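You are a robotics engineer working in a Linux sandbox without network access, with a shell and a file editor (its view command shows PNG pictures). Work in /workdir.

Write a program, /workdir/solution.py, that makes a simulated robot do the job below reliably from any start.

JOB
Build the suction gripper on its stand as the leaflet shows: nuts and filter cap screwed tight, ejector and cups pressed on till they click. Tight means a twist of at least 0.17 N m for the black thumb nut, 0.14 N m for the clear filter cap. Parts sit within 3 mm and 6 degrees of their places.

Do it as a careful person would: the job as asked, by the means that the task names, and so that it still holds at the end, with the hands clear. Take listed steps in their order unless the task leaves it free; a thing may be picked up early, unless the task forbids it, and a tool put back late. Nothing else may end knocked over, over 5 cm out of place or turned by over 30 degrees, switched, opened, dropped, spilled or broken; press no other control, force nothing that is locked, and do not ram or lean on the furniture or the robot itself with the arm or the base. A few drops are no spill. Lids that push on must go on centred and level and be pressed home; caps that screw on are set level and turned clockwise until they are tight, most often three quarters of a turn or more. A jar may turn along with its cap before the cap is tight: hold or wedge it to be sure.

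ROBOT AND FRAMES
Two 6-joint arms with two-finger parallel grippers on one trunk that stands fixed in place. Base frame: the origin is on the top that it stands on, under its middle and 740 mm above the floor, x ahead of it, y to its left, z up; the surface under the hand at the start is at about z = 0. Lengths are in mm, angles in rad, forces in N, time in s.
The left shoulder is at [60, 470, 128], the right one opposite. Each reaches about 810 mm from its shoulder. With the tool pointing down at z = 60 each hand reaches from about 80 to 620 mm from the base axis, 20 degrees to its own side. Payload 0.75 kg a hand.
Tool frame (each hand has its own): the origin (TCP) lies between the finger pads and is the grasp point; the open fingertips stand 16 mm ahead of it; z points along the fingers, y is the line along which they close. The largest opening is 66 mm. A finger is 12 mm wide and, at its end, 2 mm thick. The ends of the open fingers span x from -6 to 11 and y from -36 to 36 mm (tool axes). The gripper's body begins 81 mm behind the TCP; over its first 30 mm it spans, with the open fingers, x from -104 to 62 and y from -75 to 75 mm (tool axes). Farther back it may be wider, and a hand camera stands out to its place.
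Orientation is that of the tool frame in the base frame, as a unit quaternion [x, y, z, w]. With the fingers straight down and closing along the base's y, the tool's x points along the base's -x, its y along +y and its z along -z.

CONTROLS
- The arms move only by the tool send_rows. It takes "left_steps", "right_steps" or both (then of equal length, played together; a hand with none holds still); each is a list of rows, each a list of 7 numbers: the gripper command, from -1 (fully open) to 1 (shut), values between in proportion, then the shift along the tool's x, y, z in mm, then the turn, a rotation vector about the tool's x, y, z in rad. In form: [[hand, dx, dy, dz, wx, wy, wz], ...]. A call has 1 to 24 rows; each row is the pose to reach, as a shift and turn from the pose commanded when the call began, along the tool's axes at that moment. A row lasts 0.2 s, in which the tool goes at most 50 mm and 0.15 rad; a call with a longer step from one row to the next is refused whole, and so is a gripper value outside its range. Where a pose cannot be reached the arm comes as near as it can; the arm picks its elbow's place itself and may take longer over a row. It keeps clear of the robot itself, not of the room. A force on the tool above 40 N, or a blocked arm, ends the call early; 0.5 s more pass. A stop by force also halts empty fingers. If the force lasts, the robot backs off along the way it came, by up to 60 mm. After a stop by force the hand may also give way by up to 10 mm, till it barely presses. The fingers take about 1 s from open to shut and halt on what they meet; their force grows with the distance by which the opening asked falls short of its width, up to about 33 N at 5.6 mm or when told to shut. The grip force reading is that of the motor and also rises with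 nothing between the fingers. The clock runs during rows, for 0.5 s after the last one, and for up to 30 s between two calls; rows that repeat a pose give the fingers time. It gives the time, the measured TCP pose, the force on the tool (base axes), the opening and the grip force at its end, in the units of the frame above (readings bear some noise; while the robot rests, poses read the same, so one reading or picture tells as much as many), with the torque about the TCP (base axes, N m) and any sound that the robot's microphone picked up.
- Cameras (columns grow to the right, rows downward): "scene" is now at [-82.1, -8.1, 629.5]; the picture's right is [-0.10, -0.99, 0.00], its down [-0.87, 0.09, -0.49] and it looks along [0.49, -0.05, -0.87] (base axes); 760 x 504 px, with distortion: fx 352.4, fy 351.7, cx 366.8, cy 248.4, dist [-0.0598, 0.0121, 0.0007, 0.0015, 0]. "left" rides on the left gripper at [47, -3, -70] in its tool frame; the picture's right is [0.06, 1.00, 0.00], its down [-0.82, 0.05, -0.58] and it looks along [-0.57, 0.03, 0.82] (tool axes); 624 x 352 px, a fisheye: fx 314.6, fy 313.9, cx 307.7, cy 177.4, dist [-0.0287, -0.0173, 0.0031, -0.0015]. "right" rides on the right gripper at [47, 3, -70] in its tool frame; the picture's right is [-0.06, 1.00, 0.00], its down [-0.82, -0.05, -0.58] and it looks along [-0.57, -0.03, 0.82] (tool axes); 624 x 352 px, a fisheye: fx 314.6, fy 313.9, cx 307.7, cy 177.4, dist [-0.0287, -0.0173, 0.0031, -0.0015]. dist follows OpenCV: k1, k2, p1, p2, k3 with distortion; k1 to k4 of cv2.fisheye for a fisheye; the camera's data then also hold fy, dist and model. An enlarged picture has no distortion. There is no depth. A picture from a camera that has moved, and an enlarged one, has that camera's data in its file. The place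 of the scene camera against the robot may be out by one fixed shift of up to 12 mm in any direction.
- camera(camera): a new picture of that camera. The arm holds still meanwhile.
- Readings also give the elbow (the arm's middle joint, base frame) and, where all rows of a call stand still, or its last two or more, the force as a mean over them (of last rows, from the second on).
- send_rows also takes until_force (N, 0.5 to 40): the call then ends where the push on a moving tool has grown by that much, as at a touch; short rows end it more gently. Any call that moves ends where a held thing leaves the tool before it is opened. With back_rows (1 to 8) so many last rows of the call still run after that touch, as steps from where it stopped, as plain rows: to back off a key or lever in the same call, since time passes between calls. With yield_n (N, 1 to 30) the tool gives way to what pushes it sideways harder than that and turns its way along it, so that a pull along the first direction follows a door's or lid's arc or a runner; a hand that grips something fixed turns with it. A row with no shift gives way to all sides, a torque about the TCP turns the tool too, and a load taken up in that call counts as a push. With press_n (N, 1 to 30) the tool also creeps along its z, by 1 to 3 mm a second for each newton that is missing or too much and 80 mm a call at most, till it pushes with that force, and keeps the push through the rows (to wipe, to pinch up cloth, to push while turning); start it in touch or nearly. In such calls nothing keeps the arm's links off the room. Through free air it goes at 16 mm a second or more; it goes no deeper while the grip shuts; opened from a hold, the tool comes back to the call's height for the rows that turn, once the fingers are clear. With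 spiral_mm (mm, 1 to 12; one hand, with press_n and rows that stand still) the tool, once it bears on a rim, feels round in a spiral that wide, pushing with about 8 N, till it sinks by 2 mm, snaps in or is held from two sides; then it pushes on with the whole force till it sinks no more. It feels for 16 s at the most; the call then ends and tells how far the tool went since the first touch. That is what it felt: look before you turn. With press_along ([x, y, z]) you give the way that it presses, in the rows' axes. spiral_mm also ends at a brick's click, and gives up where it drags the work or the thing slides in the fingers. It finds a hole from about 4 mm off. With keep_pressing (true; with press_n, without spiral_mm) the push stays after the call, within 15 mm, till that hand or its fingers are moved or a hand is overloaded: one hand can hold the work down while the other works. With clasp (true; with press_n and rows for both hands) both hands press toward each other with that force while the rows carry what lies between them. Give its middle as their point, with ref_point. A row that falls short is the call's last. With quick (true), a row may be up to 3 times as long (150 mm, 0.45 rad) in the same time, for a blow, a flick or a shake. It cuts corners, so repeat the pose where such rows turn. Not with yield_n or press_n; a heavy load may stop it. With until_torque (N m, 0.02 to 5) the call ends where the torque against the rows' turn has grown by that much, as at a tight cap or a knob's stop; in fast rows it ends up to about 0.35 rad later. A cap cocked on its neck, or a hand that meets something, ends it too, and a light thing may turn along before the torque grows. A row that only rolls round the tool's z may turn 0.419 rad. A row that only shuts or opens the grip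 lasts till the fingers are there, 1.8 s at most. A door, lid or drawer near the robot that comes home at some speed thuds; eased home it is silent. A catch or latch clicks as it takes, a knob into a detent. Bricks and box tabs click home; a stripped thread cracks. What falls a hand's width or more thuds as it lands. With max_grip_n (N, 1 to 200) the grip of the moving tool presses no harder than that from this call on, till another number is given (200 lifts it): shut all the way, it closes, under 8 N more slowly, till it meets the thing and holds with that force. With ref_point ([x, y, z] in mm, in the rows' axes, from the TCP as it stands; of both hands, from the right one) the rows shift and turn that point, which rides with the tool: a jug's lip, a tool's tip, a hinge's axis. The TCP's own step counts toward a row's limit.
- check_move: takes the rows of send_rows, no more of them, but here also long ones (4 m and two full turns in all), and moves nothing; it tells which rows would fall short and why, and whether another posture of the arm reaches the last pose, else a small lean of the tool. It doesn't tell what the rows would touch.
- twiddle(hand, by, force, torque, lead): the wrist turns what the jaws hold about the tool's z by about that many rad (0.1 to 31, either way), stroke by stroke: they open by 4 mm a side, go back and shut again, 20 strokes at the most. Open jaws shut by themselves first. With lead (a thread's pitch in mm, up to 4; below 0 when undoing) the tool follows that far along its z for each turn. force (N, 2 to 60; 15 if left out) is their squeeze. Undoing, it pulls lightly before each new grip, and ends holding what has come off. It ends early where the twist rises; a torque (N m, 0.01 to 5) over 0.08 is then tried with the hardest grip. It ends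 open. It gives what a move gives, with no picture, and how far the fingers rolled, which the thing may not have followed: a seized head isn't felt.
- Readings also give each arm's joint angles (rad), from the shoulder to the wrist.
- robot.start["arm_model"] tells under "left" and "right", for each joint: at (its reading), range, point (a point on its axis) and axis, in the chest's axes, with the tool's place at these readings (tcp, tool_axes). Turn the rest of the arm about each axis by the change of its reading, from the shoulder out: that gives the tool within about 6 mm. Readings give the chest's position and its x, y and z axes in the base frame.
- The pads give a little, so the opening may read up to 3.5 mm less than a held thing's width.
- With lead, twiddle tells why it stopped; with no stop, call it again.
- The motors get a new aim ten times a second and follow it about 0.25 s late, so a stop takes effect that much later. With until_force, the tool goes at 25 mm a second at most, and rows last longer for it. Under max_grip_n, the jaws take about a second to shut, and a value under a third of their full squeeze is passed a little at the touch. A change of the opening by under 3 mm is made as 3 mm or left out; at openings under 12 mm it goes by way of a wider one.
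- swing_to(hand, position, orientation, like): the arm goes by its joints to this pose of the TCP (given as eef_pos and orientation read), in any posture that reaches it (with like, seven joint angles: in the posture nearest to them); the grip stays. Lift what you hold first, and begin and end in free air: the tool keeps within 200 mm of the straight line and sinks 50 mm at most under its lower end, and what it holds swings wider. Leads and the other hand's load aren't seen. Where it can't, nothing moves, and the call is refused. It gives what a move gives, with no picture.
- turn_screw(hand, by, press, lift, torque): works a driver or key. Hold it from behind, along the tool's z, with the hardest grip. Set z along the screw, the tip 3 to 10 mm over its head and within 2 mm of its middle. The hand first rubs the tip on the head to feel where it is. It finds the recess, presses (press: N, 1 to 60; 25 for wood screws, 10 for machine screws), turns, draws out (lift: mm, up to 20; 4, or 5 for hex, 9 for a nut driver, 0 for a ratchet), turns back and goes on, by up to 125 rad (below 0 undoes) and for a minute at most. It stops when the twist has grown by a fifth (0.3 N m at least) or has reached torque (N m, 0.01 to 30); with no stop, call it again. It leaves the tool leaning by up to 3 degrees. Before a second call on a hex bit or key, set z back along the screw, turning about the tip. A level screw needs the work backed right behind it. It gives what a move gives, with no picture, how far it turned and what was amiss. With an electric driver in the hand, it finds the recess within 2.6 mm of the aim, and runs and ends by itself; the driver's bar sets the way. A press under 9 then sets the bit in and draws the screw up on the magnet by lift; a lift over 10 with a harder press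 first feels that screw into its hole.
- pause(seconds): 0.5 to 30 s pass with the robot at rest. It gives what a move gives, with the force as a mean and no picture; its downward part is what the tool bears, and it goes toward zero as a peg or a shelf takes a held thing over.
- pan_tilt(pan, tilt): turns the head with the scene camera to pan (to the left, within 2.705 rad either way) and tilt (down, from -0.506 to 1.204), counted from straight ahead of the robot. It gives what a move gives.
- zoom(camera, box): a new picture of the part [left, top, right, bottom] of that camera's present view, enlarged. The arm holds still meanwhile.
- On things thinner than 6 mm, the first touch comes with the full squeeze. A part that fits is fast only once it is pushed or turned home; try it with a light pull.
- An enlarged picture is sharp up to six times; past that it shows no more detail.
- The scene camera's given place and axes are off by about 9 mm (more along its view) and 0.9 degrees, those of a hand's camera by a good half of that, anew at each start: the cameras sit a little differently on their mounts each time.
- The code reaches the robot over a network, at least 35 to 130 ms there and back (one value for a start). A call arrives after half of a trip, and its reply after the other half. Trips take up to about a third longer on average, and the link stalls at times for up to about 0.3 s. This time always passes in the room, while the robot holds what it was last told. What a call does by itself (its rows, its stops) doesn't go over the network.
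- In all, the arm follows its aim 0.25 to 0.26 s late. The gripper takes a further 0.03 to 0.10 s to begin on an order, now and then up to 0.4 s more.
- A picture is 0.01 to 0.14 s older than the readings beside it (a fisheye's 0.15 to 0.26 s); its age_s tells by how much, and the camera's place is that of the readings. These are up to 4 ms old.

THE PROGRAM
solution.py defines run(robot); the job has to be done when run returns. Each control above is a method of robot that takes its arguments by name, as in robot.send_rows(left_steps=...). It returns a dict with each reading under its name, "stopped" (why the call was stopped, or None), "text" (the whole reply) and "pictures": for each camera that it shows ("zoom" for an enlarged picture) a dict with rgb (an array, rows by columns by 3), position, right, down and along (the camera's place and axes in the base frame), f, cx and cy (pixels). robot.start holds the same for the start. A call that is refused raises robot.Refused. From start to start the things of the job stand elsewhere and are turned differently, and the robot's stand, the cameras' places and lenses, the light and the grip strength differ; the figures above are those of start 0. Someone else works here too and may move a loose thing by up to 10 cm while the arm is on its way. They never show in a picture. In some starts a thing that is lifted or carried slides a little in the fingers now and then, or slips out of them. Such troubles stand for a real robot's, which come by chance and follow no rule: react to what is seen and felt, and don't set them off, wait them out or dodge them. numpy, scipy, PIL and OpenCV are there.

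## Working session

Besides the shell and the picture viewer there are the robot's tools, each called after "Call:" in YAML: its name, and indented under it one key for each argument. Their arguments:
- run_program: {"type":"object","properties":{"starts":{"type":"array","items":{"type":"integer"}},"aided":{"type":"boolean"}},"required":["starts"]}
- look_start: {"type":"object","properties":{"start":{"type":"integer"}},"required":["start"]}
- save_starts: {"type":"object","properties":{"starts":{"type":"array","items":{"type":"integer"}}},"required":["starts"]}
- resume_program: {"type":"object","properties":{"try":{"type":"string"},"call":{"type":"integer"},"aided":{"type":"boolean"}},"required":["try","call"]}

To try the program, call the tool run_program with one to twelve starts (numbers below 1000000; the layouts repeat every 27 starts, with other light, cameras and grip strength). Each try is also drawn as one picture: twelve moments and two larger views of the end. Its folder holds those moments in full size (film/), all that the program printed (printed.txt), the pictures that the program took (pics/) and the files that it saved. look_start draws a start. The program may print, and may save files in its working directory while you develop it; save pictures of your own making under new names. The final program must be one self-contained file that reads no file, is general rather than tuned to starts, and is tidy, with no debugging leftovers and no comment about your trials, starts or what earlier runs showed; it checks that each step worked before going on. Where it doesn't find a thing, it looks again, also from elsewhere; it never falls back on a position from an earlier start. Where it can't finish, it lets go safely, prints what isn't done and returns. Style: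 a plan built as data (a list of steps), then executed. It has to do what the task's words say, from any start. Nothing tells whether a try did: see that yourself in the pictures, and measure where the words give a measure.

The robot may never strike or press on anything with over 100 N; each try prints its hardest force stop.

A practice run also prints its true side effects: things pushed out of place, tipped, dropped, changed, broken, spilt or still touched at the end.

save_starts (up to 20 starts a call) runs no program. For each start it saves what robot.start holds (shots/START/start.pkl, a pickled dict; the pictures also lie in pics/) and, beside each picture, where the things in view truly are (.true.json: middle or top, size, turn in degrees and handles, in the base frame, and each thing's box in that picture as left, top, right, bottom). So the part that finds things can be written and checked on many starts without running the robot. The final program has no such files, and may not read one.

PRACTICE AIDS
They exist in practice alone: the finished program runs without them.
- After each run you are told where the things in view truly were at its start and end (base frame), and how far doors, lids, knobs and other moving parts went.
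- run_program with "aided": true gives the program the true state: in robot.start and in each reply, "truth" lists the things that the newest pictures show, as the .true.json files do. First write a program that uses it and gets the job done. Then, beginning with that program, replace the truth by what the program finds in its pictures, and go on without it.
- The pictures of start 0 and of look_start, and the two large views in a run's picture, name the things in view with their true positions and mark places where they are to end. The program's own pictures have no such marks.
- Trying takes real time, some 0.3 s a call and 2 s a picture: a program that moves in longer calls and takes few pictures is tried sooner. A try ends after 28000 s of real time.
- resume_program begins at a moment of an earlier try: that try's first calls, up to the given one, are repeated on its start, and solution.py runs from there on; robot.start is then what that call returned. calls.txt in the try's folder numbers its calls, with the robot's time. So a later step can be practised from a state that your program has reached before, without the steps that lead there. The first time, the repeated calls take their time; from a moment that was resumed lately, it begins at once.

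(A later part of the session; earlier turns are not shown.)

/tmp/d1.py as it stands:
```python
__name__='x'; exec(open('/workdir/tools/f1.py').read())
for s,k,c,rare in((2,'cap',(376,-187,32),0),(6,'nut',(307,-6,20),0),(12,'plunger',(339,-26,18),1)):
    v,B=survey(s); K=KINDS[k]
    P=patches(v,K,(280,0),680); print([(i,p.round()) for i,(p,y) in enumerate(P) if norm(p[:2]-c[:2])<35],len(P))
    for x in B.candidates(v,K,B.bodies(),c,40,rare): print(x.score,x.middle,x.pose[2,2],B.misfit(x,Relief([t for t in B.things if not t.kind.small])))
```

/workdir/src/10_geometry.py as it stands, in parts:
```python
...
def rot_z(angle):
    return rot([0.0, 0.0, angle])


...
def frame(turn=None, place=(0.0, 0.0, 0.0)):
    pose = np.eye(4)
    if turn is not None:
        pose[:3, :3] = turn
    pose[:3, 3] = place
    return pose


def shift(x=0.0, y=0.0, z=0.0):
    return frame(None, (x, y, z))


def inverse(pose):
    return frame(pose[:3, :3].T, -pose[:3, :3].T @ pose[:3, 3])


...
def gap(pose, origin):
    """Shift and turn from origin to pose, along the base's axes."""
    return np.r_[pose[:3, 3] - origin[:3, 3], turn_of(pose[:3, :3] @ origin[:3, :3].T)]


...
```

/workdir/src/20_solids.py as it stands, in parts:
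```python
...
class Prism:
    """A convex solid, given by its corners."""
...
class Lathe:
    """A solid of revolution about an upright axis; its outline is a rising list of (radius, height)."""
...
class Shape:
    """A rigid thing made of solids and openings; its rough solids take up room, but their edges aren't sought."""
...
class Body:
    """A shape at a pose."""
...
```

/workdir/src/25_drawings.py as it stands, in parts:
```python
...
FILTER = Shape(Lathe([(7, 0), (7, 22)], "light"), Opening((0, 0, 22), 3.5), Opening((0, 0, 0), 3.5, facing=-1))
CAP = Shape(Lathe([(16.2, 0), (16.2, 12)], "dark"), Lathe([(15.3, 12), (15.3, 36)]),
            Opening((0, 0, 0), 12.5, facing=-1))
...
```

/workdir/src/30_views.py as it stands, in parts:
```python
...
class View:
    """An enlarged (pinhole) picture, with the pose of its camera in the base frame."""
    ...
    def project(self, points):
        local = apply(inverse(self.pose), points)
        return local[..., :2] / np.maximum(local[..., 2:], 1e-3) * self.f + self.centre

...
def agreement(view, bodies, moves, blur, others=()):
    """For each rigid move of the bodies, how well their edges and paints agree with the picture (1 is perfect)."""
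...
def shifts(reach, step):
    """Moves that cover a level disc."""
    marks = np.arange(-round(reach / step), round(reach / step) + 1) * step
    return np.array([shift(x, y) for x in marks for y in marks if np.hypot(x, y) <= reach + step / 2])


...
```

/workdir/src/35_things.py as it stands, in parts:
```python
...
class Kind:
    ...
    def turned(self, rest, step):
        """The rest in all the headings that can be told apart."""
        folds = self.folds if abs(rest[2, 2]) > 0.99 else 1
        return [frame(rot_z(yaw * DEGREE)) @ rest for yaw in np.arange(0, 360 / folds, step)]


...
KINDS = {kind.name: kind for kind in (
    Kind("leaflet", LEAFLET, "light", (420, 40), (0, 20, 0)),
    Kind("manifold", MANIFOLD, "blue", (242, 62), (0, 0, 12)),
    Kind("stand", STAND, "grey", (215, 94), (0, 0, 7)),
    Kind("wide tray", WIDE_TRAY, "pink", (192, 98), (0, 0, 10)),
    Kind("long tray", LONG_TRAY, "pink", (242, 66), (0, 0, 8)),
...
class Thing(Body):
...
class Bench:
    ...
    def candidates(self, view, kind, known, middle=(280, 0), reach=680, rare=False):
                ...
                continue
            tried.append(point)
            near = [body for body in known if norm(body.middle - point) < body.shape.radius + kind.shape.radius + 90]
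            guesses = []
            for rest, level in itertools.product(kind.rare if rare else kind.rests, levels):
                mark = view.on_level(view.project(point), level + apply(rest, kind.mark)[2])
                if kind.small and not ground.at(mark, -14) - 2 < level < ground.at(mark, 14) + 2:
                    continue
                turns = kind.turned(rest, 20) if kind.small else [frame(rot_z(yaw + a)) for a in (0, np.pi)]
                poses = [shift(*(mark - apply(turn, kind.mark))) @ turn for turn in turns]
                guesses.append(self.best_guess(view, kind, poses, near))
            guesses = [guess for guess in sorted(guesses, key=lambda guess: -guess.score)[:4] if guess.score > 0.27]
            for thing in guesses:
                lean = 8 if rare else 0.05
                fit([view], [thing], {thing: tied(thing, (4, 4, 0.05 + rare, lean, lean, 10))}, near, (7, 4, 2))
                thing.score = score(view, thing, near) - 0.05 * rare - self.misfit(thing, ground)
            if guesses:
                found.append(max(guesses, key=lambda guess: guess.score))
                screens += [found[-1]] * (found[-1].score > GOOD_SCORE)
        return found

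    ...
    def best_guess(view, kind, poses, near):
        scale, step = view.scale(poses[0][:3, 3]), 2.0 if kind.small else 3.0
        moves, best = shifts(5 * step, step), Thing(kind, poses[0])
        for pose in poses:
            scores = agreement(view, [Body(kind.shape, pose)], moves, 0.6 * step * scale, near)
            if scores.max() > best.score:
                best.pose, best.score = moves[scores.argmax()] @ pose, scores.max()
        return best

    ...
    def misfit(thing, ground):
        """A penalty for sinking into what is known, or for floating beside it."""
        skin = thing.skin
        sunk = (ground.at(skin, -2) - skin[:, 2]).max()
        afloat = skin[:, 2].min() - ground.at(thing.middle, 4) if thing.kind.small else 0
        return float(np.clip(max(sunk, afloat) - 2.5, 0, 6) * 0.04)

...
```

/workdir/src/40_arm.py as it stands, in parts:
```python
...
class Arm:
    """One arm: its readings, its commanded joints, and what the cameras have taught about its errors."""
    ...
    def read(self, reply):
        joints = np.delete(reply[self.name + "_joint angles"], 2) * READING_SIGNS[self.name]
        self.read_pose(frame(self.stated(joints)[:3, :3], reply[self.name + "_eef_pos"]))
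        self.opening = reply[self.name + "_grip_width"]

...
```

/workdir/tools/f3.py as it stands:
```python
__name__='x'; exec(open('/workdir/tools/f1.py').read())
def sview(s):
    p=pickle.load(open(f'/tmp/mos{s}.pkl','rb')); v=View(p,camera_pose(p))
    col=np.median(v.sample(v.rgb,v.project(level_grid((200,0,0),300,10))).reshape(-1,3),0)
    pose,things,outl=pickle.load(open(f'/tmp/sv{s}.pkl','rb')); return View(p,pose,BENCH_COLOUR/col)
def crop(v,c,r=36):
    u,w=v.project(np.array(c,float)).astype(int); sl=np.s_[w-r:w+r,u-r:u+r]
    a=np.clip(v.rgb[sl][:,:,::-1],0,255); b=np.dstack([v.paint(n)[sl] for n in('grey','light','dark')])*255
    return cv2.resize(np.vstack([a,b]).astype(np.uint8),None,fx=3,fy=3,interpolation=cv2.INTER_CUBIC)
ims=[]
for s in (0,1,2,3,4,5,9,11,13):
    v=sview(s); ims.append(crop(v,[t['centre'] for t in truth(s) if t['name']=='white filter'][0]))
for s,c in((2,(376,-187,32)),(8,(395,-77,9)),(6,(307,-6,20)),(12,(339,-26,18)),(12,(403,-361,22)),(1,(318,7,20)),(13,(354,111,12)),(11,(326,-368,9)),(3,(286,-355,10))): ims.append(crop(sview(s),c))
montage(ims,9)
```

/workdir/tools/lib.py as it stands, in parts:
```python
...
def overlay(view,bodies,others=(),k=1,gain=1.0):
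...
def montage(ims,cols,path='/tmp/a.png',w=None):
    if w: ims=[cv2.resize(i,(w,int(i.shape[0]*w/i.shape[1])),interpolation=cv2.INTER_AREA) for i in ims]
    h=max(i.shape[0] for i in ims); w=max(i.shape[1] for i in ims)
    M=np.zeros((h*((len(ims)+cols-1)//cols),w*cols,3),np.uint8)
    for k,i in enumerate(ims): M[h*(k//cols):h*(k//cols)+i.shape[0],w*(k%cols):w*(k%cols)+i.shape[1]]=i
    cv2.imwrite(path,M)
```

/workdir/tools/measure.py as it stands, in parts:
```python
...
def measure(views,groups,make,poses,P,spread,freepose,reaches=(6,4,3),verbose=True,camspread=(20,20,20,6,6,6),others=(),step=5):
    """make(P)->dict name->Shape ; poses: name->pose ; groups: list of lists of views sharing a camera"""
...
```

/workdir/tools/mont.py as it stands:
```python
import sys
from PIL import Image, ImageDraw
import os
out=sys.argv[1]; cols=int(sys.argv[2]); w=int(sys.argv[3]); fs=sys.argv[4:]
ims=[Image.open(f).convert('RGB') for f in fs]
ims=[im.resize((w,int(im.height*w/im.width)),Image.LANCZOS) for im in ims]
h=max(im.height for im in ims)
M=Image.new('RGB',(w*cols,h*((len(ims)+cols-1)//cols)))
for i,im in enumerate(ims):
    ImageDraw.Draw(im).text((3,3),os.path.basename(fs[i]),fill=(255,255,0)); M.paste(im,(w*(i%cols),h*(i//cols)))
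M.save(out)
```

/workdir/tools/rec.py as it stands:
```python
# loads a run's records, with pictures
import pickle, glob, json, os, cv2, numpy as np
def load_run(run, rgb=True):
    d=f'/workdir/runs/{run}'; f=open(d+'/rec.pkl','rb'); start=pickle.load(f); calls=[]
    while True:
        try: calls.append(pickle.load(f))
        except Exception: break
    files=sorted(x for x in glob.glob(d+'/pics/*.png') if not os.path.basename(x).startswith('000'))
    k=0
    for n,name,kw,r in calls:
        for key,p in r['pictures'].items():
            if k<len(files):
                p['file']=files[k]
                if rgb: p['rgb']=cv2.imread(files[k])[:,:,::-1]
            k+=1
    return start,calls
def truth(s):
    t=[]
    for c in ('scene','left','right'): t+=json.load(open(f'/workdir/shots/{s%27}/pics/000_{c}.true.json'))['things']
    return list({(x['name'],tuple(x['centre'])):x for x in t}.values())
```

```bash
cd /workdir; python - <<'E'
s=open('src/35_things.py').read()
s=s.replace("kind.turned(rest, 20) if kind.small else [frame(rot_z(yaw + a)) for a in (0, np.pi)]","kind.turned(rest, 300 / kind.shape.radius) if kind.small else [frame(rot_z(yaw + a)) for a in (0, np.pi)]")
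s=s.replace("shifts(5 * step, step), Thing","shifts(8 * step, step), Thing")
s=s.replace('''                guesses.append(self.best_guess(view, kind, poses, near))
''','''                guesses.append(self.best_guess(view, kind, poses, near))
                guesses[-1].score -= self.misfit(guesses[-1], ground) / 2
''')
open('src/35_things.py','w').write(s)
s=open('src/25_drawings.py').read()
s=s.replace("Lathe([(15.3, 12), (15.3, 36)]),",'Lathe([(15.3, 12), (15.3, 36)], "grey"),')
open('src/25_drawings.py','w').write(s)
E
python /tmp/d1.py
cat > /tmp/d2.py <<'E'
__name__='x'; exec(open('/workdir/tools/f3.py').read().split('ims=[]\nfor s in (0,1,2,3')[0])
ims=[]
for s in (0,2,6,8,9,12):
    v=sview(s); T=[Thing(KINDS[n],q) for n,q in pickle.load(open(f'/tmp/sv{s}.pkl','rb'))[1]]
    for n in('cap','ejector','plunger'):
        c=[t for t in T if t.kind.name==n]
        if not c: continue
        u,w=v.project(c[0].middle).astype(int); k=4; r=40 if n=='cap' else 52
        ims.append(cv2.resize(overlay(v,c[:1],T,k=k)[(w-r)*k:(w+r)*k,(u-r)*k:(u+r)*k],(320,320)))
montage(ims[0::3]+ims[1::3]+ims[2::3],6)
E
python /tmp/d2.py
```

```text
2 cam [ -9.5   -1.55 -11.37  -0.21  -0.45   0.45] [0.96 0.85 0.99 0.97 0.99 0.66 0.64] 2.4s
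    mani 0.85 (-2 -0 -0) | keep 0.70 (-1 -1 -0) | filt 0.65 (-2 0 -0) | plun 0.67 (-1 0 -1) | plun 0.67 (-1 -0 -1) | plun 0.63 (-1 0 -1) | plun 0.65 (-1 -0 -1) | nut 0.76 (-1 0 -1) | nut 0.73 (-2 -0 -1) | cap 0.60 (-2 1 -0) | ejec 0.68 (-1 1 0) | cup 0.73 (-1 1 1) | cup 0.63 (-2 -0 1) | cup 0.71 (-1 -1 1) | cup 0.63 (-1 -1 -0) | leaf 0.62 (-3 0 -1) 6.1s
[(0, array([ 396., -194.,   20.])), (17, array([ 376., -188.,   20.]))] 247
6 cam [-5.99  3.77 -8.51 -0.32 -0.01 -0.05] [0.95 0.75 0.97 1.   0.97 0.48 0.28] 2.0s
    mani 0.86 (-1 -0 0) | keep 0.67 (-1 0 0) | filt 0.65 (-0 -1 0) | plun 0.61 (-0 -1 -0) | plun 0.66 (-1 -1 -1) | plun 0.67 (0 -2 -0) | plun 0.69 (1 -2 -0) | nut 0.69 (0 0 -1) | nut 0.76 (-1 -0 -0) | cap 0.69 (0 -1 0) | ejec 0.67 (-2 -0 -0) | cup 0.66 (-1 -1 1) | cup 0.79 (-0 -1 1) | cup 0.60 (-1 -1 1) | cup 0.64 (-1 -1 1) | wide 0.71 (-0 -1 0) 4.0s
[(5, array([298., -10.,  10.]))] 311
12 cam [12.5  -6.73 -8.19  0.23  0.14 -0.1 ] [0.95 0.9  0.99 0.93 1.   0.52 0.52] 2.1s
    mani 0.86 (-1 1 0) | keep 0.77 (-2 1 0) | filt 0.74 (-2 -0 -0) | plun 0.58 (-10 -0 12) | plun 0.62 (-1 -1 -0) | plun 0.60 (-1 -2 -1) | plun 0.58 (-2 -0 -0) | nut 0.70 (-3 1 -1) | nut 0.84 (-2 -0 -1) | cap 0.67 (-3 1 -0) | ejec 0.72 (-3 1 -0) | cup 0.58 (-2 1 1) | cup 0.75 (-1 -0 1) | cup 0.74 (-2 -1 1) | cup 0.64 (-3 0 1) | long 0.70 (-2 0 -0) 14.2s
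[(4, array([350., -26.,  15.])), (13, array([332., -28.,  15.])), (14, array([332., -26.,  15.]))] 32
```

View /tmp/a.png

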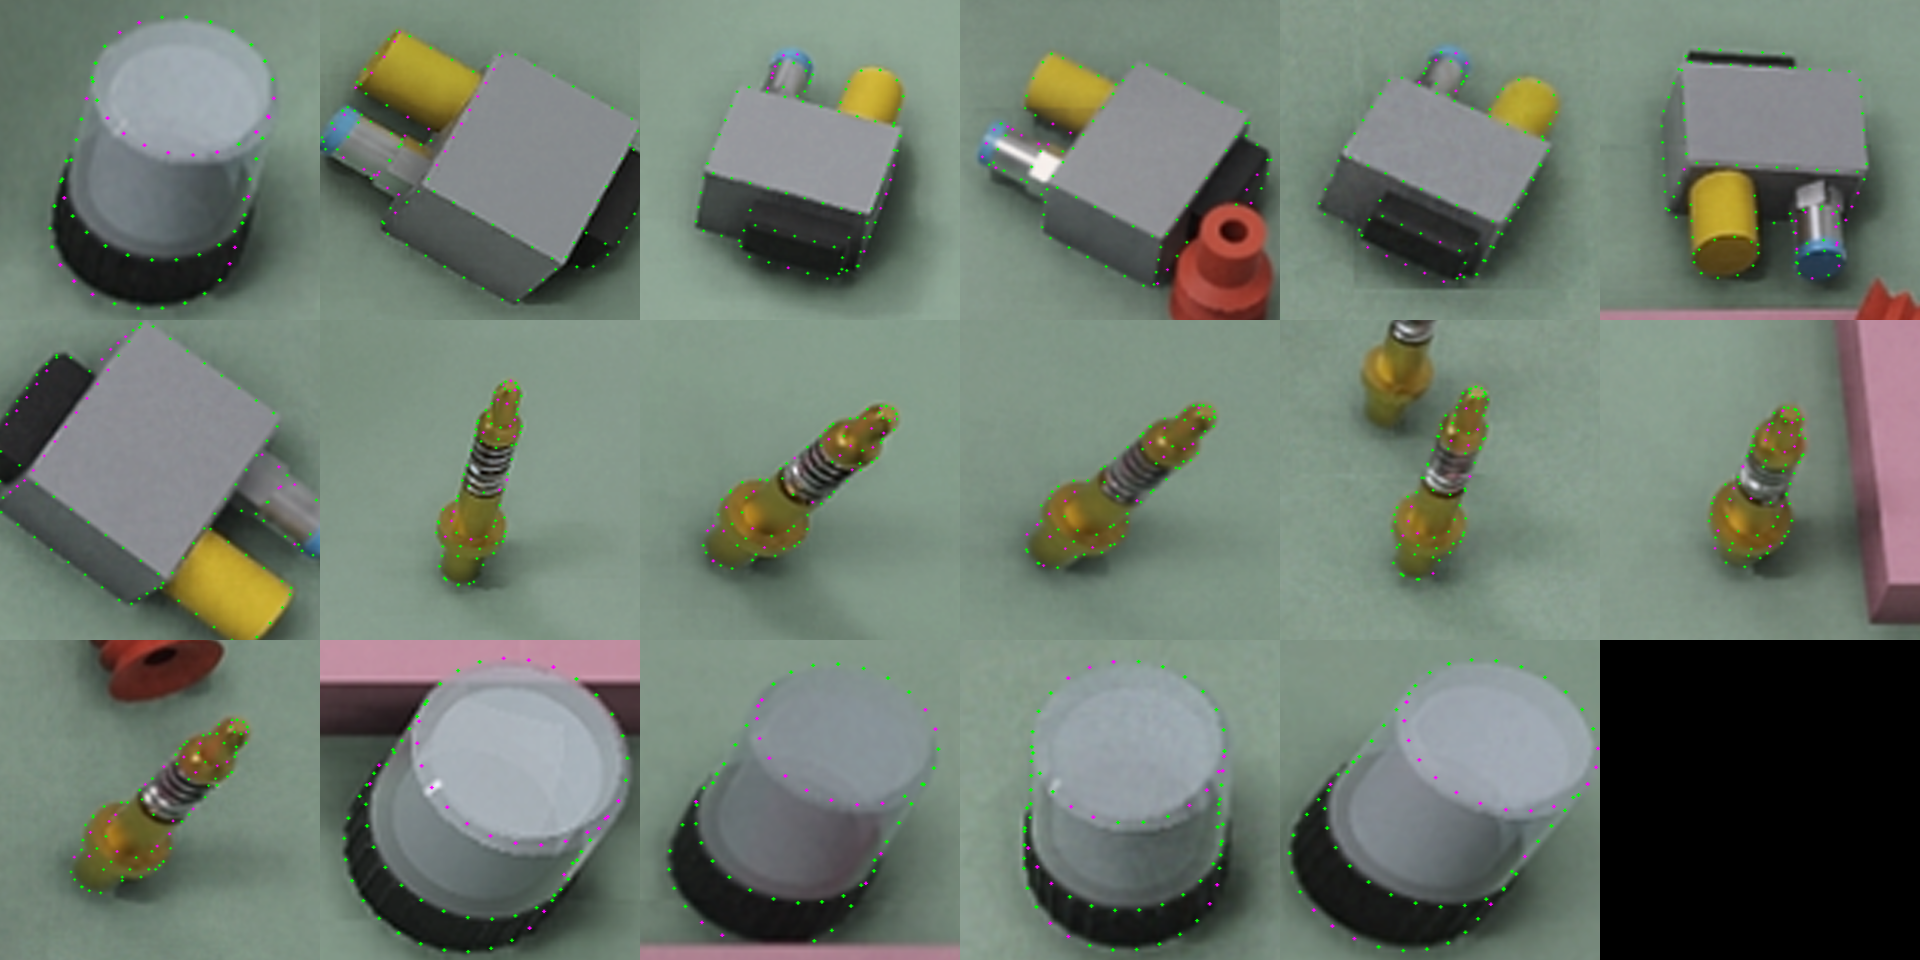

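```bash
cd /workdir; cat tools/m7.py tools/m8.py tools/m9.py tools/measure.py; python tools/mont.py /tmp/a.png 2 900 runs/013_start3/pics/026_zoom.png runs/013_start3/pics/038_zoom.png
```

```text
__name__='x'
exec(open('/workdir/tools/c1.py').read())
D=pickle.load(open('/workdir/tools/c1.pkl','rb')); sp,poses,_=pickle.load(open('/workdir/tools/m2.pkl','rb'))
def bev(x,y,z,c):
    pts=[]
    for a,sa in zip(x,(1,-1)):
        for b,sb in zip(y,(1,-1)):
            for h,sh in zip(z,(1,-1)): pts+=[(a,b+sb*c,h+sh*c),(a+sa*c,b,h+sh*c),(a+sa*c,b+sb*c,h)]
    return Prism(pts)
def make(p):
    T=p['T']; c=p['c']
    pin=lambda x,y:Lathe([(3,T),(3,p['pt']-2.8),(1.3,p['pt'])],at=(x,y))
    sta=Shape(bev((p['x0'],p['x1']),(-p['W'],p['W']),(0,p['B']),p['c2']),bev((p['a0'],p['a1']),(-p['w'],p['w']),(p['B']-1,T),c),bev((p['b0'],p['b1']),(p['v0'],p['v1']),(p['B']-1,T),c),
       block((p['t0'],p['t1']),(-p['tw'],p['tw']),(0,p['th'])),pin(-43,0),pin(81,-20),spacing=60)
    return dict(man=MANIFOLD,kee=KEEPER,sta=sta,ft=LONG_TRAY,pt=WIDE_TRAY)
P=dict(T=28,c=float(sys.argv[1]),c2=float(sys.argv[2]),pt=43.5,x0=-108,x1=107,W=45,B=12,a0=-93,a1=-23,w=24,b0=47,b1=97,v0=-27,v1=24,t0=-131,t1=130,tw=13,th=3)
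E=load_pics('009_start0'); S=[mkview(E[i]) for i in range(1,9)]
for v in S: v.pose=sp
V=[]
for h,s,dm,ids in(('left',-1,(0,-2.5,4.2),(27,30,33,35,38,29)),('right',1,(0.4,-1.8,4),(22,24,25,29,30,34,36,40,38))):
    for e in D[h]:
        if e['i'] in ids:
            v=mkview(e['e']); v.pose=e['pose']; v.covers=[Body(fingers(63),v.pose@inverse(shift(*dm)@nominal(s)))]; V.append(v)
B=measure(S+V,[S]+[[v] for v in V],make,poses,P,{'*':2,'c':0,'c2':0},dict(sta=(3,3,0.01,0.01,0.01,2),ft=(3,3,0.01,0.01,0.01,2),pt=(3,3,0.01,0.01,0.01,2),kee=(0.3,0.3,0.2,0.01,0.01,.3)),reaches=(3,3,2,2,2))
print({n:(p[:3,3].round(1),round(heading(p[:3,0])/DEGREE,1)) for n,p in poses.items()})
montage([overlay(v,list(B.values())) for v in(S[4],S[5],V[-1],V[3])],2,w=760)

__name__='x'
exec(open('/workdir/tools/c1.py').read())
sp,poses,_=pickle.load(open('/workdir/tools/m2.pkl','rb')); E9=load_pics('009_start0'); E=load_pics('011_start0')
B=[Body(s,poses[n]) for n,s in dict(man=MANIFOLD,kee=KEEPER,sta=STAND,ft=LONG_TRAY,pt=WIDE_TRAY).items()]
corr=inverse(campose(E9[1]['meta']))@sp
v=mkview(E[0]); v.pose=v.pose@corr; p0=v.pose.copy(); print(fit([v],B,{v:stiffness((3,3,3,.5,.5,.5))},reaches=(6,4,2))[0].values(),gap(v.pose,p0))
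def hand():
    f=[Prism([(x,s*(y+33),z) for x,y,z in[(-1.5,0,16),(8.2,0,16),(-1.5,1.1,16),(8.2,1.1,16),(-19,5,-36),(19,5,-36),(-19,24,-36),(19,24,-36)]]) for s in(1,-1)]
    f+=[block((-30,30),(s*38,s*62),(-81,-36)) for s in(1,-1)]
    d=Prism([(x,y,z) for y in(-21,21) for x,z in[(-102,-96),(-64,-114),(-73,-134),(-111,-117)]])
    return Shape(*f,block((-28,28),(-62,62),(-105,-81)),block((-30,30),(-30,30),(-200,-105)),d,block((37,62),(-13,13),(-92,-64)),spacing=30)
ims=[]
for i in(3,4,5):
    w=mkview(E[i]); w.pose=v.pose; q=readq(E[i]['r'],'right')+np.array([-29.5,-12.7+0.78*6,4.6+3,39.6,37,69.4])/1000
    T=frame(rot_z(0.0176),(0.86,-2.4,0))@fk('right',q); b=Body(hand(),T)
    im=overlay(w,[b],gain=2,k=2); c=w.project(apply(T,(-20,0,-80)))*2; ims.append(cv2.getRectSubPix(im,(620,560),tuple(map(float,c))))
im=cv2.resize(cv2.imread(E[0]['path']),None,fx=2.45,fy=2.45,interpolation=cv2.INTER_CUBIC); im=np.clip(im*1.3,0,255).astype(np.uint8)
cv2.imwrite('/tmp/a.png',np.vstack([np.hstack(ims),im[:,:1860]])); pickle.dump(v.pose,open('/tmp/v.pkl','wb'))
__name__='x'
exec(open('/workdir/tools/c1.py').read())
E=load_pics('011_start0'); v=mkview(E[0]); v.pose=pickle.load(open('/tmp/v.pkl','rb')); print(v.pose[:3,3])
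g=lambda pts,z:v.on_level((np.array(pts,float)-[0,560]+0.5)/2.45-0.5,z)[:,:2]
for z in(0,10):
    print(z,'L',g([(245,1323),(362,1323),(412,1400),(376,1516),(272,1590)],z)-[60,470]); print('R',g([(1540,1332),(1421,1332),(1373,1410),(1409,1526),(1513,1600)],z)-[60,-470])
print('edges',g([(1385,895),(1600,1350),(1768,1702),(362,890),(110,1345),(250,1690),(1530,1698)],0))
print('mast',g([(815,1540),(966,1540),(892,1464),(836,1485),(942,1485)],6))
a=g([(605,1023),(1020,1060)],2); print('leaf',a,norm(a[0]-a[1]),heading(a[1]-a[0])/DEGREE,a.mean(0))
b=g([(566,681),(1063,714)],265); print(b,norm(b[0]-b[1]),b.mean(0))
for z in(100,200,300,400): print(z,g([(862,1520),(916,1520),(797,1795),(936,1795)],z).ravel())
E1=load_pics('011_start0')
ims=[cv2.resize(cv2.imread(E[1]['path'])[330:504,160:360],None,fx=3,fy=3,interpolation=cv2.INTER_CUBIC)]
exec(open('/workdir/tools/lib.py').read())
from scipy.spatial import cKDTree
def measure(views,groups,make,poses,P,spread,freepose,reaches=(6,4,3),verbose=True,camspread=(20,20,20,6,6,6),others=(),step=5):
    """make(P)->dict name->Shape ; poses: name->pose ; groups: list of lists of views sharing a camera"""
    keys=[k for k in P if spread.get(k,spread.get('*',2))>0]; P0=dict(P)
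    names=list(freepose); nb=len(names); ng=len(groups); N=len(keys)+6*nb+6*ng
    prior=block_diag(np.diag([1/spread.get(k,spread.get('*',2))**2 for k in keys]),*[stiffness(freepose[n]) for n in names],*[stiffness(camspread)]*ng)
    anch=[poses[n].copy() for n in names]+[g[0].pose.copy() for g in groups]
    for reach in reaches:
        S=make(P); B={n:Body(S[n],poses[n]) for n in S}
        Sp=[make({**P,k:P[k]+1e-3}) for k in keys]
        marks=[]
        for v in views:
            for n,b in B.items():
                pts,pix,nor,_=v.edges(b,(*B.values(),*others),step)
                if not len(pts): continue
                eye=apply(inverse(b.pose),v.pose[:3,3]); sp=max(step/v.scale(b.middle),b.shape.radius/90)
                D=[]
                for s in Sp:
                    q=s[n].edges(eye,sp)[0]; d,i=cKDTree(q).query(pts); dd=(q[i]-pts)/1e-3; dd[d>0.01]=0; D.append(dd)
                pl,st=v.steps_across(pix,nor,reach)
                marks.append([v,n,pts,np.array(D).reshape(len(keys),len(pts),3),nor,(pix*nor).sum(1)[:,None]+pl,st])
        dP=np.zeros(len(keys))
        for width in np.geomspace(reach*1.3,max(reach*0.5,1.5),6):
            H=prior.copy(); cur=[poses[n] for n in names]+[g[0].pose for g in groups]
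            g=prior@np.concatenate([[P[k]-P0[k] for k in keys]]+[offset(c,a) for c,a in zip(cur,anch)]); res={}
            for v,n,pts,D,nor,lev,st in marks:
                p=pts+np.tensordot(dP,D,1); rel=inverse(v.pose)@poses[n]; loc=apply(rel,p); fl=loc[:,:2]/loc[:,2:]
                ms=((fl*v.f+v.centre)*nor).sum(1)[:,None]-lev
                tr=np.clip(1-(ms/width)**2,0,1)**2*np.minimum(st/0.35,1); pk=tr.argmax(1)[:,None]
                m,w=(np.take_along_axis(x,pk,1)[:,0] for x in (ms,tr))
                sl=np.c_[nor,-(nor*fl).sum(1)]*v.f/loc[:,2:]; own=sl@rel[:3,:3]
                J=np.zeros((len(p),N)); J[:,:len(keys)]=(D*own).sum(2).T
                if n in names: k=len(keys)+6*names.index(n); J[:,k:k+6]=np.c_[own,np.cross(p,own)]
                for gi,gr in enumerate(groups):
                    if v in gr: k=len(keys)+6*nb+6*gi; J[:,k:k+6]=-np.c_[sl,np.cross(loc,sl)]
                H+=J.T@(J*w[:,None]); g+=J.T@(m*w); res.setdefault(v,[]).append(np.c_[m,w])
            s=-np.linalg.solve(H,g); dP+=s[:len(keys)]
            for k,x in zip(keys,s): P[k]+=x
            for i,n in enumerate(names): poses[n]=nudged(poses[n],s[len(keys)+6*i:][:6])
            for i,gr in enumerate(groups):
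                T=nudged(gr[0].pose,s[len(keys)+6*nb+6*i:][:6])
                for v in gr: v.pose=T
    if verbose:
        C=np.sqrt(np.diag(np.linalg.inv(H)))
        print(', '.join('%s=%.2f(%.2f)'%(k,P[k],c) for k,c in zip(keys,C)))
        print('rms',[(lambda r:'%.2f/%d%%'%(np.sqrt((r[:,0]**2*r[:,1]).sum()/max(r[:,1].sum(),1e-9)),100*(r[:,1]>0).mean()))(np.vstack(res[v])) for v in views if v in res])
    S=make(P); return {n:Body(S[n],poses[n]) for n in S}
def pnp(v,pts,pix,k=1.0):
    K=np.array([[v.f,0,v.centre[0]],[0,v.f,v.centre[1]],[0,0,1]]); W=inverse(v.pose)
    ok,r,t=cv2.solvePnP(np.array(pts,float),np.array(pix,float)*k,K,None,turn_of(W).copy(),W[:3,3].copy(),True)
    v.pose=inverse(frame(rot(r.ravel()),t.ravel()))
```

View /tmp/a.png

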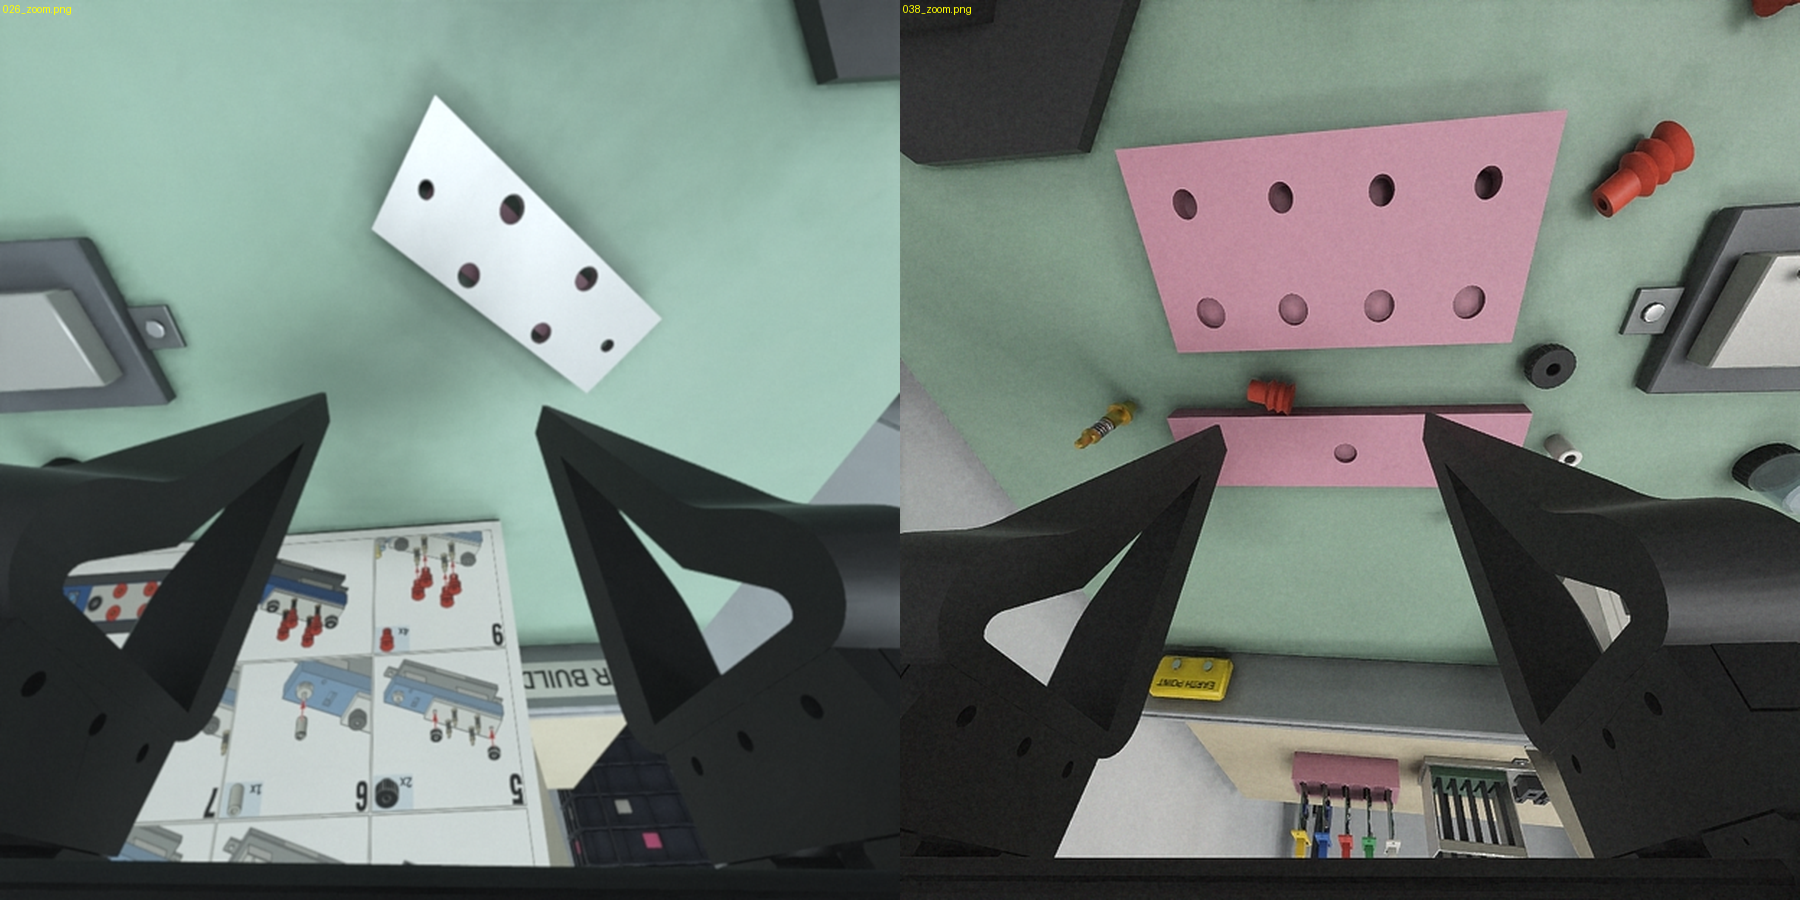

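```bash
cd /workdir; cat > tools/g1.py <<'E'
exec(open('/workdir/tools/measure.py').read()); exec(open('/workdir/tools/rec.py').read())
class Fake:
    def __init__(s,start): s.start=start
def make(p):
    c=[(p['a'],0,16),(p['b'],0,16),(p['a'],p['t'],16),(p['b'],p['t'],16),(p['c'],p['i'],-25),(p['d'],p['i'],-25),(p['c2'],p['o'],-25),(p['d2'],p['o'],-25)]
    root=[(x,y,z) for z,X,Y in((-22,(-14,16),(5,20)),(-36,(-24,24),(5,30)),(-81,(-30,30),(5,30))) for x in X for y in Y]
    return dict(f=Shape(*[Prism([(x,s*(y+p['w']),z) for x,y,z in c],'dark') for s in(1,-1)],rough=[Prism([(x,s*(y+33),z) for x,y,z in root]) for s in(1,-1)],spacing=30))
P=dict(a=-1.5,b=8.2,t=1.1,c=-15.3,d=16.8,c2=-15.3,d2=16.8,i=3.8,o=19.3,w=33)
V=[];G=[];M=[]
for s in (0,1,2,3,4,5,6,8,9,11,12,13):
    st,C=load_run(f'013_start{s}'); Z=[c for c in C if c[1]=='zoom']
    for h,ids in(('left',(17,18,20)),('right',(23,24,26))):
        a=Arm(Fake(st),h); g=[View(Z[i][3]['pictures']['zoom'],a.stated_mount) for i in ids]
        b=Body(make(P)['f'],np.eye(4))
        moves=np.array([shift(x,y,z) for x in np.arange(-9,9.1,1.5) for y in np.arange(-9,9.1,1.5) for z in np.arange(-9,9.1,3)])
        sc=sum(agreement(v,[b],moves,3) for v in g[:1])
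        for v in g: v.pose=inverse(moves[sc.argmax()])@a.stated_mount
        V+=g; G.append(g); M.append(a.stated_mount)
print(np.std([m[:3,3] for m in M[::2]],0),M[0],M[1])
for it in range(3):
    B=measure(V,G,make,dict(f=np.eye(4)),P,{'*':1.5,'w':0.01},{},reaches=(8,5,3) if it==0 else(3,2),camspread=(4,4,4,.6,.6,.6),verbose=it==2)
    D=np.array([gap(g[0].pose,m) for g,m in zip(G,M)])*[1,1,1,57,57,57]; print(D.mean(0),D.std(0),D[::2].mean(0),D[1::2].mean(0))
print(D)
montage([overlay(V[i],[B['f']]) for i in(0,4,19)],3)
E
python tools/g1.py
```

```text
[0.5  0.39 0.14] [[  0.06  -0.82  -0.58  46.74]
 [  1.     0.05   0.03  -2.96]
 [  0.    -0.58   0.82 -70.27]
 [  0.     0.     0.     1.  ]] [[ -0.06  -0.82  -0.57  47.28]
 [  1.    -0.05  -0.04   3.22]
 [  0.    -0.58   0.82 -69.56]
 [  0.     0.     0.     1.  ]]
[ 0.54  0.98 -1.14  0.06 -0.13  0.13] [3.97 3.48 4.25 0.47 0.4  0.82] [ 1.4   0.38 -2.51 -0.08 -0.28 -0.21] [-0.31  1.58  0.24  0.2   0.02  0.47]
[ 0.56  0.99 -1.1   0.07 -0.18  0.13] [3.95 3.49 4.24 0.48 0.41 0.83] [ 1.42  0.4  -2.47 -0.07 -0.33 -0.21] [-0.29  1.58  0.27  0.21 -0.03  0.47]
a=-1.57(0.52), b=8.46(0.52), t=1.48(0.04), c=-16.61(0.52), d=16.47(0.51), c2=-15.88(1.40), d2=16.89(0.52), i=4.32(0.03), o=19.34(0.18), w=32.98(0.01)
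rms ['0.26/73%', '0.28/74%', '0.30/78%', '0.25/76%', '0.25/76%', '0.28/81%', '0.22/83%', '0.26/86%', '0.29/86%', '0.26/77%', '0.26/77%', '0.28/77%', '0.25/77%', '0.26/78%', '0.28/78%', '0.28/76%', '0.28/77%', '0.28/80%', '0.25/77%', '0.24/78%', '0.30/77%', '0.28/66%', '0.23/68%', '0.27/66%', '0.22/75%', '0.28/78%', '0.31/77%', '0.23/79%', '0.25/78%', '0.27/80%', '0.22/80%', '0.26/82%', '0.28/80%', '0.24/78%', '0.26/78%', '0.27/79%', '0.23/77%', '0.24/79%', '0.26/82%', '0.25/71%', '0.26/69%', '0.30/78%', '0.31/82%', '0.30/86%', '0.31/85%', '0.23/77%', '0.25/79%', '0.26/77%', '0.26/81%', '0.26/82%', '0.28/81%', '0.25/74%', '0.27/76%', '0.29/78%', '0.24/80%', '0.26/81%', '0.27/81%', '0.25/73%', '0.25/77%', '0.27/80%', '0.24/86%', '0.28/90%', '0.30/89%', '0.24/79%', '0.25/80%', '0.27/81%', '0.19/75%', '0.24/77%', '0.25/80%', '0.23/74%', '0.24/78%', '0.26/81%']
[ 0.6   0.99 -1.06  0.07 -0.22  0.13] [3.95 3.46 4.24 0.48 0.41 0.82] [ 1.45  0.41 -2.43 -0.07 -0.36 -0.21] [-0.25  1.56  0.31  0.2  -0.07  0.47]
[[  2.33  -2.85   4.38  -0.03   0.07  -0.42]
 [  2.59  -2.57   3.31  -0.56  -0.24  -0.05]
 [  3.49   0.94  -4.1    0.14  -1.15   0.01]
 [ -2.55   1.12  -2.25   0.17  -0.4    0.22]
 [  1.08   3.66  -0.2   -0.14  -0.13  -0.47]
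 [  1.6   -0.08  -2.04   0.21  -0.68  -0.12]
 [  5.97  -0.1   -5.08   0.37  -0.37  -0.  ]
 [  8.33  13.7    1.37   2.     0.25   3.72]
 [  2.25   2.47   2.61   0.09  -0.19  -0.23]
 [ -2.31   4.04   2.34   0.34   0.4    0.27]
 [  3.88  -3.72  -8.33  -0.13  -0.08  -0.19]
 [  1.03  -0.88  -5.32   0.18   0.63  -0.17]
 [  3.5   -0.45 -10.87  -0.08  -0.15   0.34]
 [ -2.06   2.55   0.16  -0.42  -0.19   0.59]
 [ -2.45  -0.81   2.93  -0.42  -0.88   0.23]
 [ -7.93   1.4   -1.34  -0.06  -0.04   0.7 ]
 [ -1.18   2.49  -4.11  -0.35  -0.49  -0.31]
 [  3.15   3.98  -3.29  -0.18  -0.49  -0.05]
 [ -0.77   3.41  -2.36   0.09  -0.41  -0.56]
 [ -3.06  -1.59   6.33   0.27   0.6   -0.21]
 [ -5.27   1.49   1.65  -0.06  -0.37  -0.68]
 [  4.52  -2.45  -0.65   0.07  -0.12   0.35]
 [  4.61  -1.62  -5.7   -0.26  -0.24  -0.19]
 [ -6.34  -0.45   5.14   0.33  -0.51   0.38]]
```

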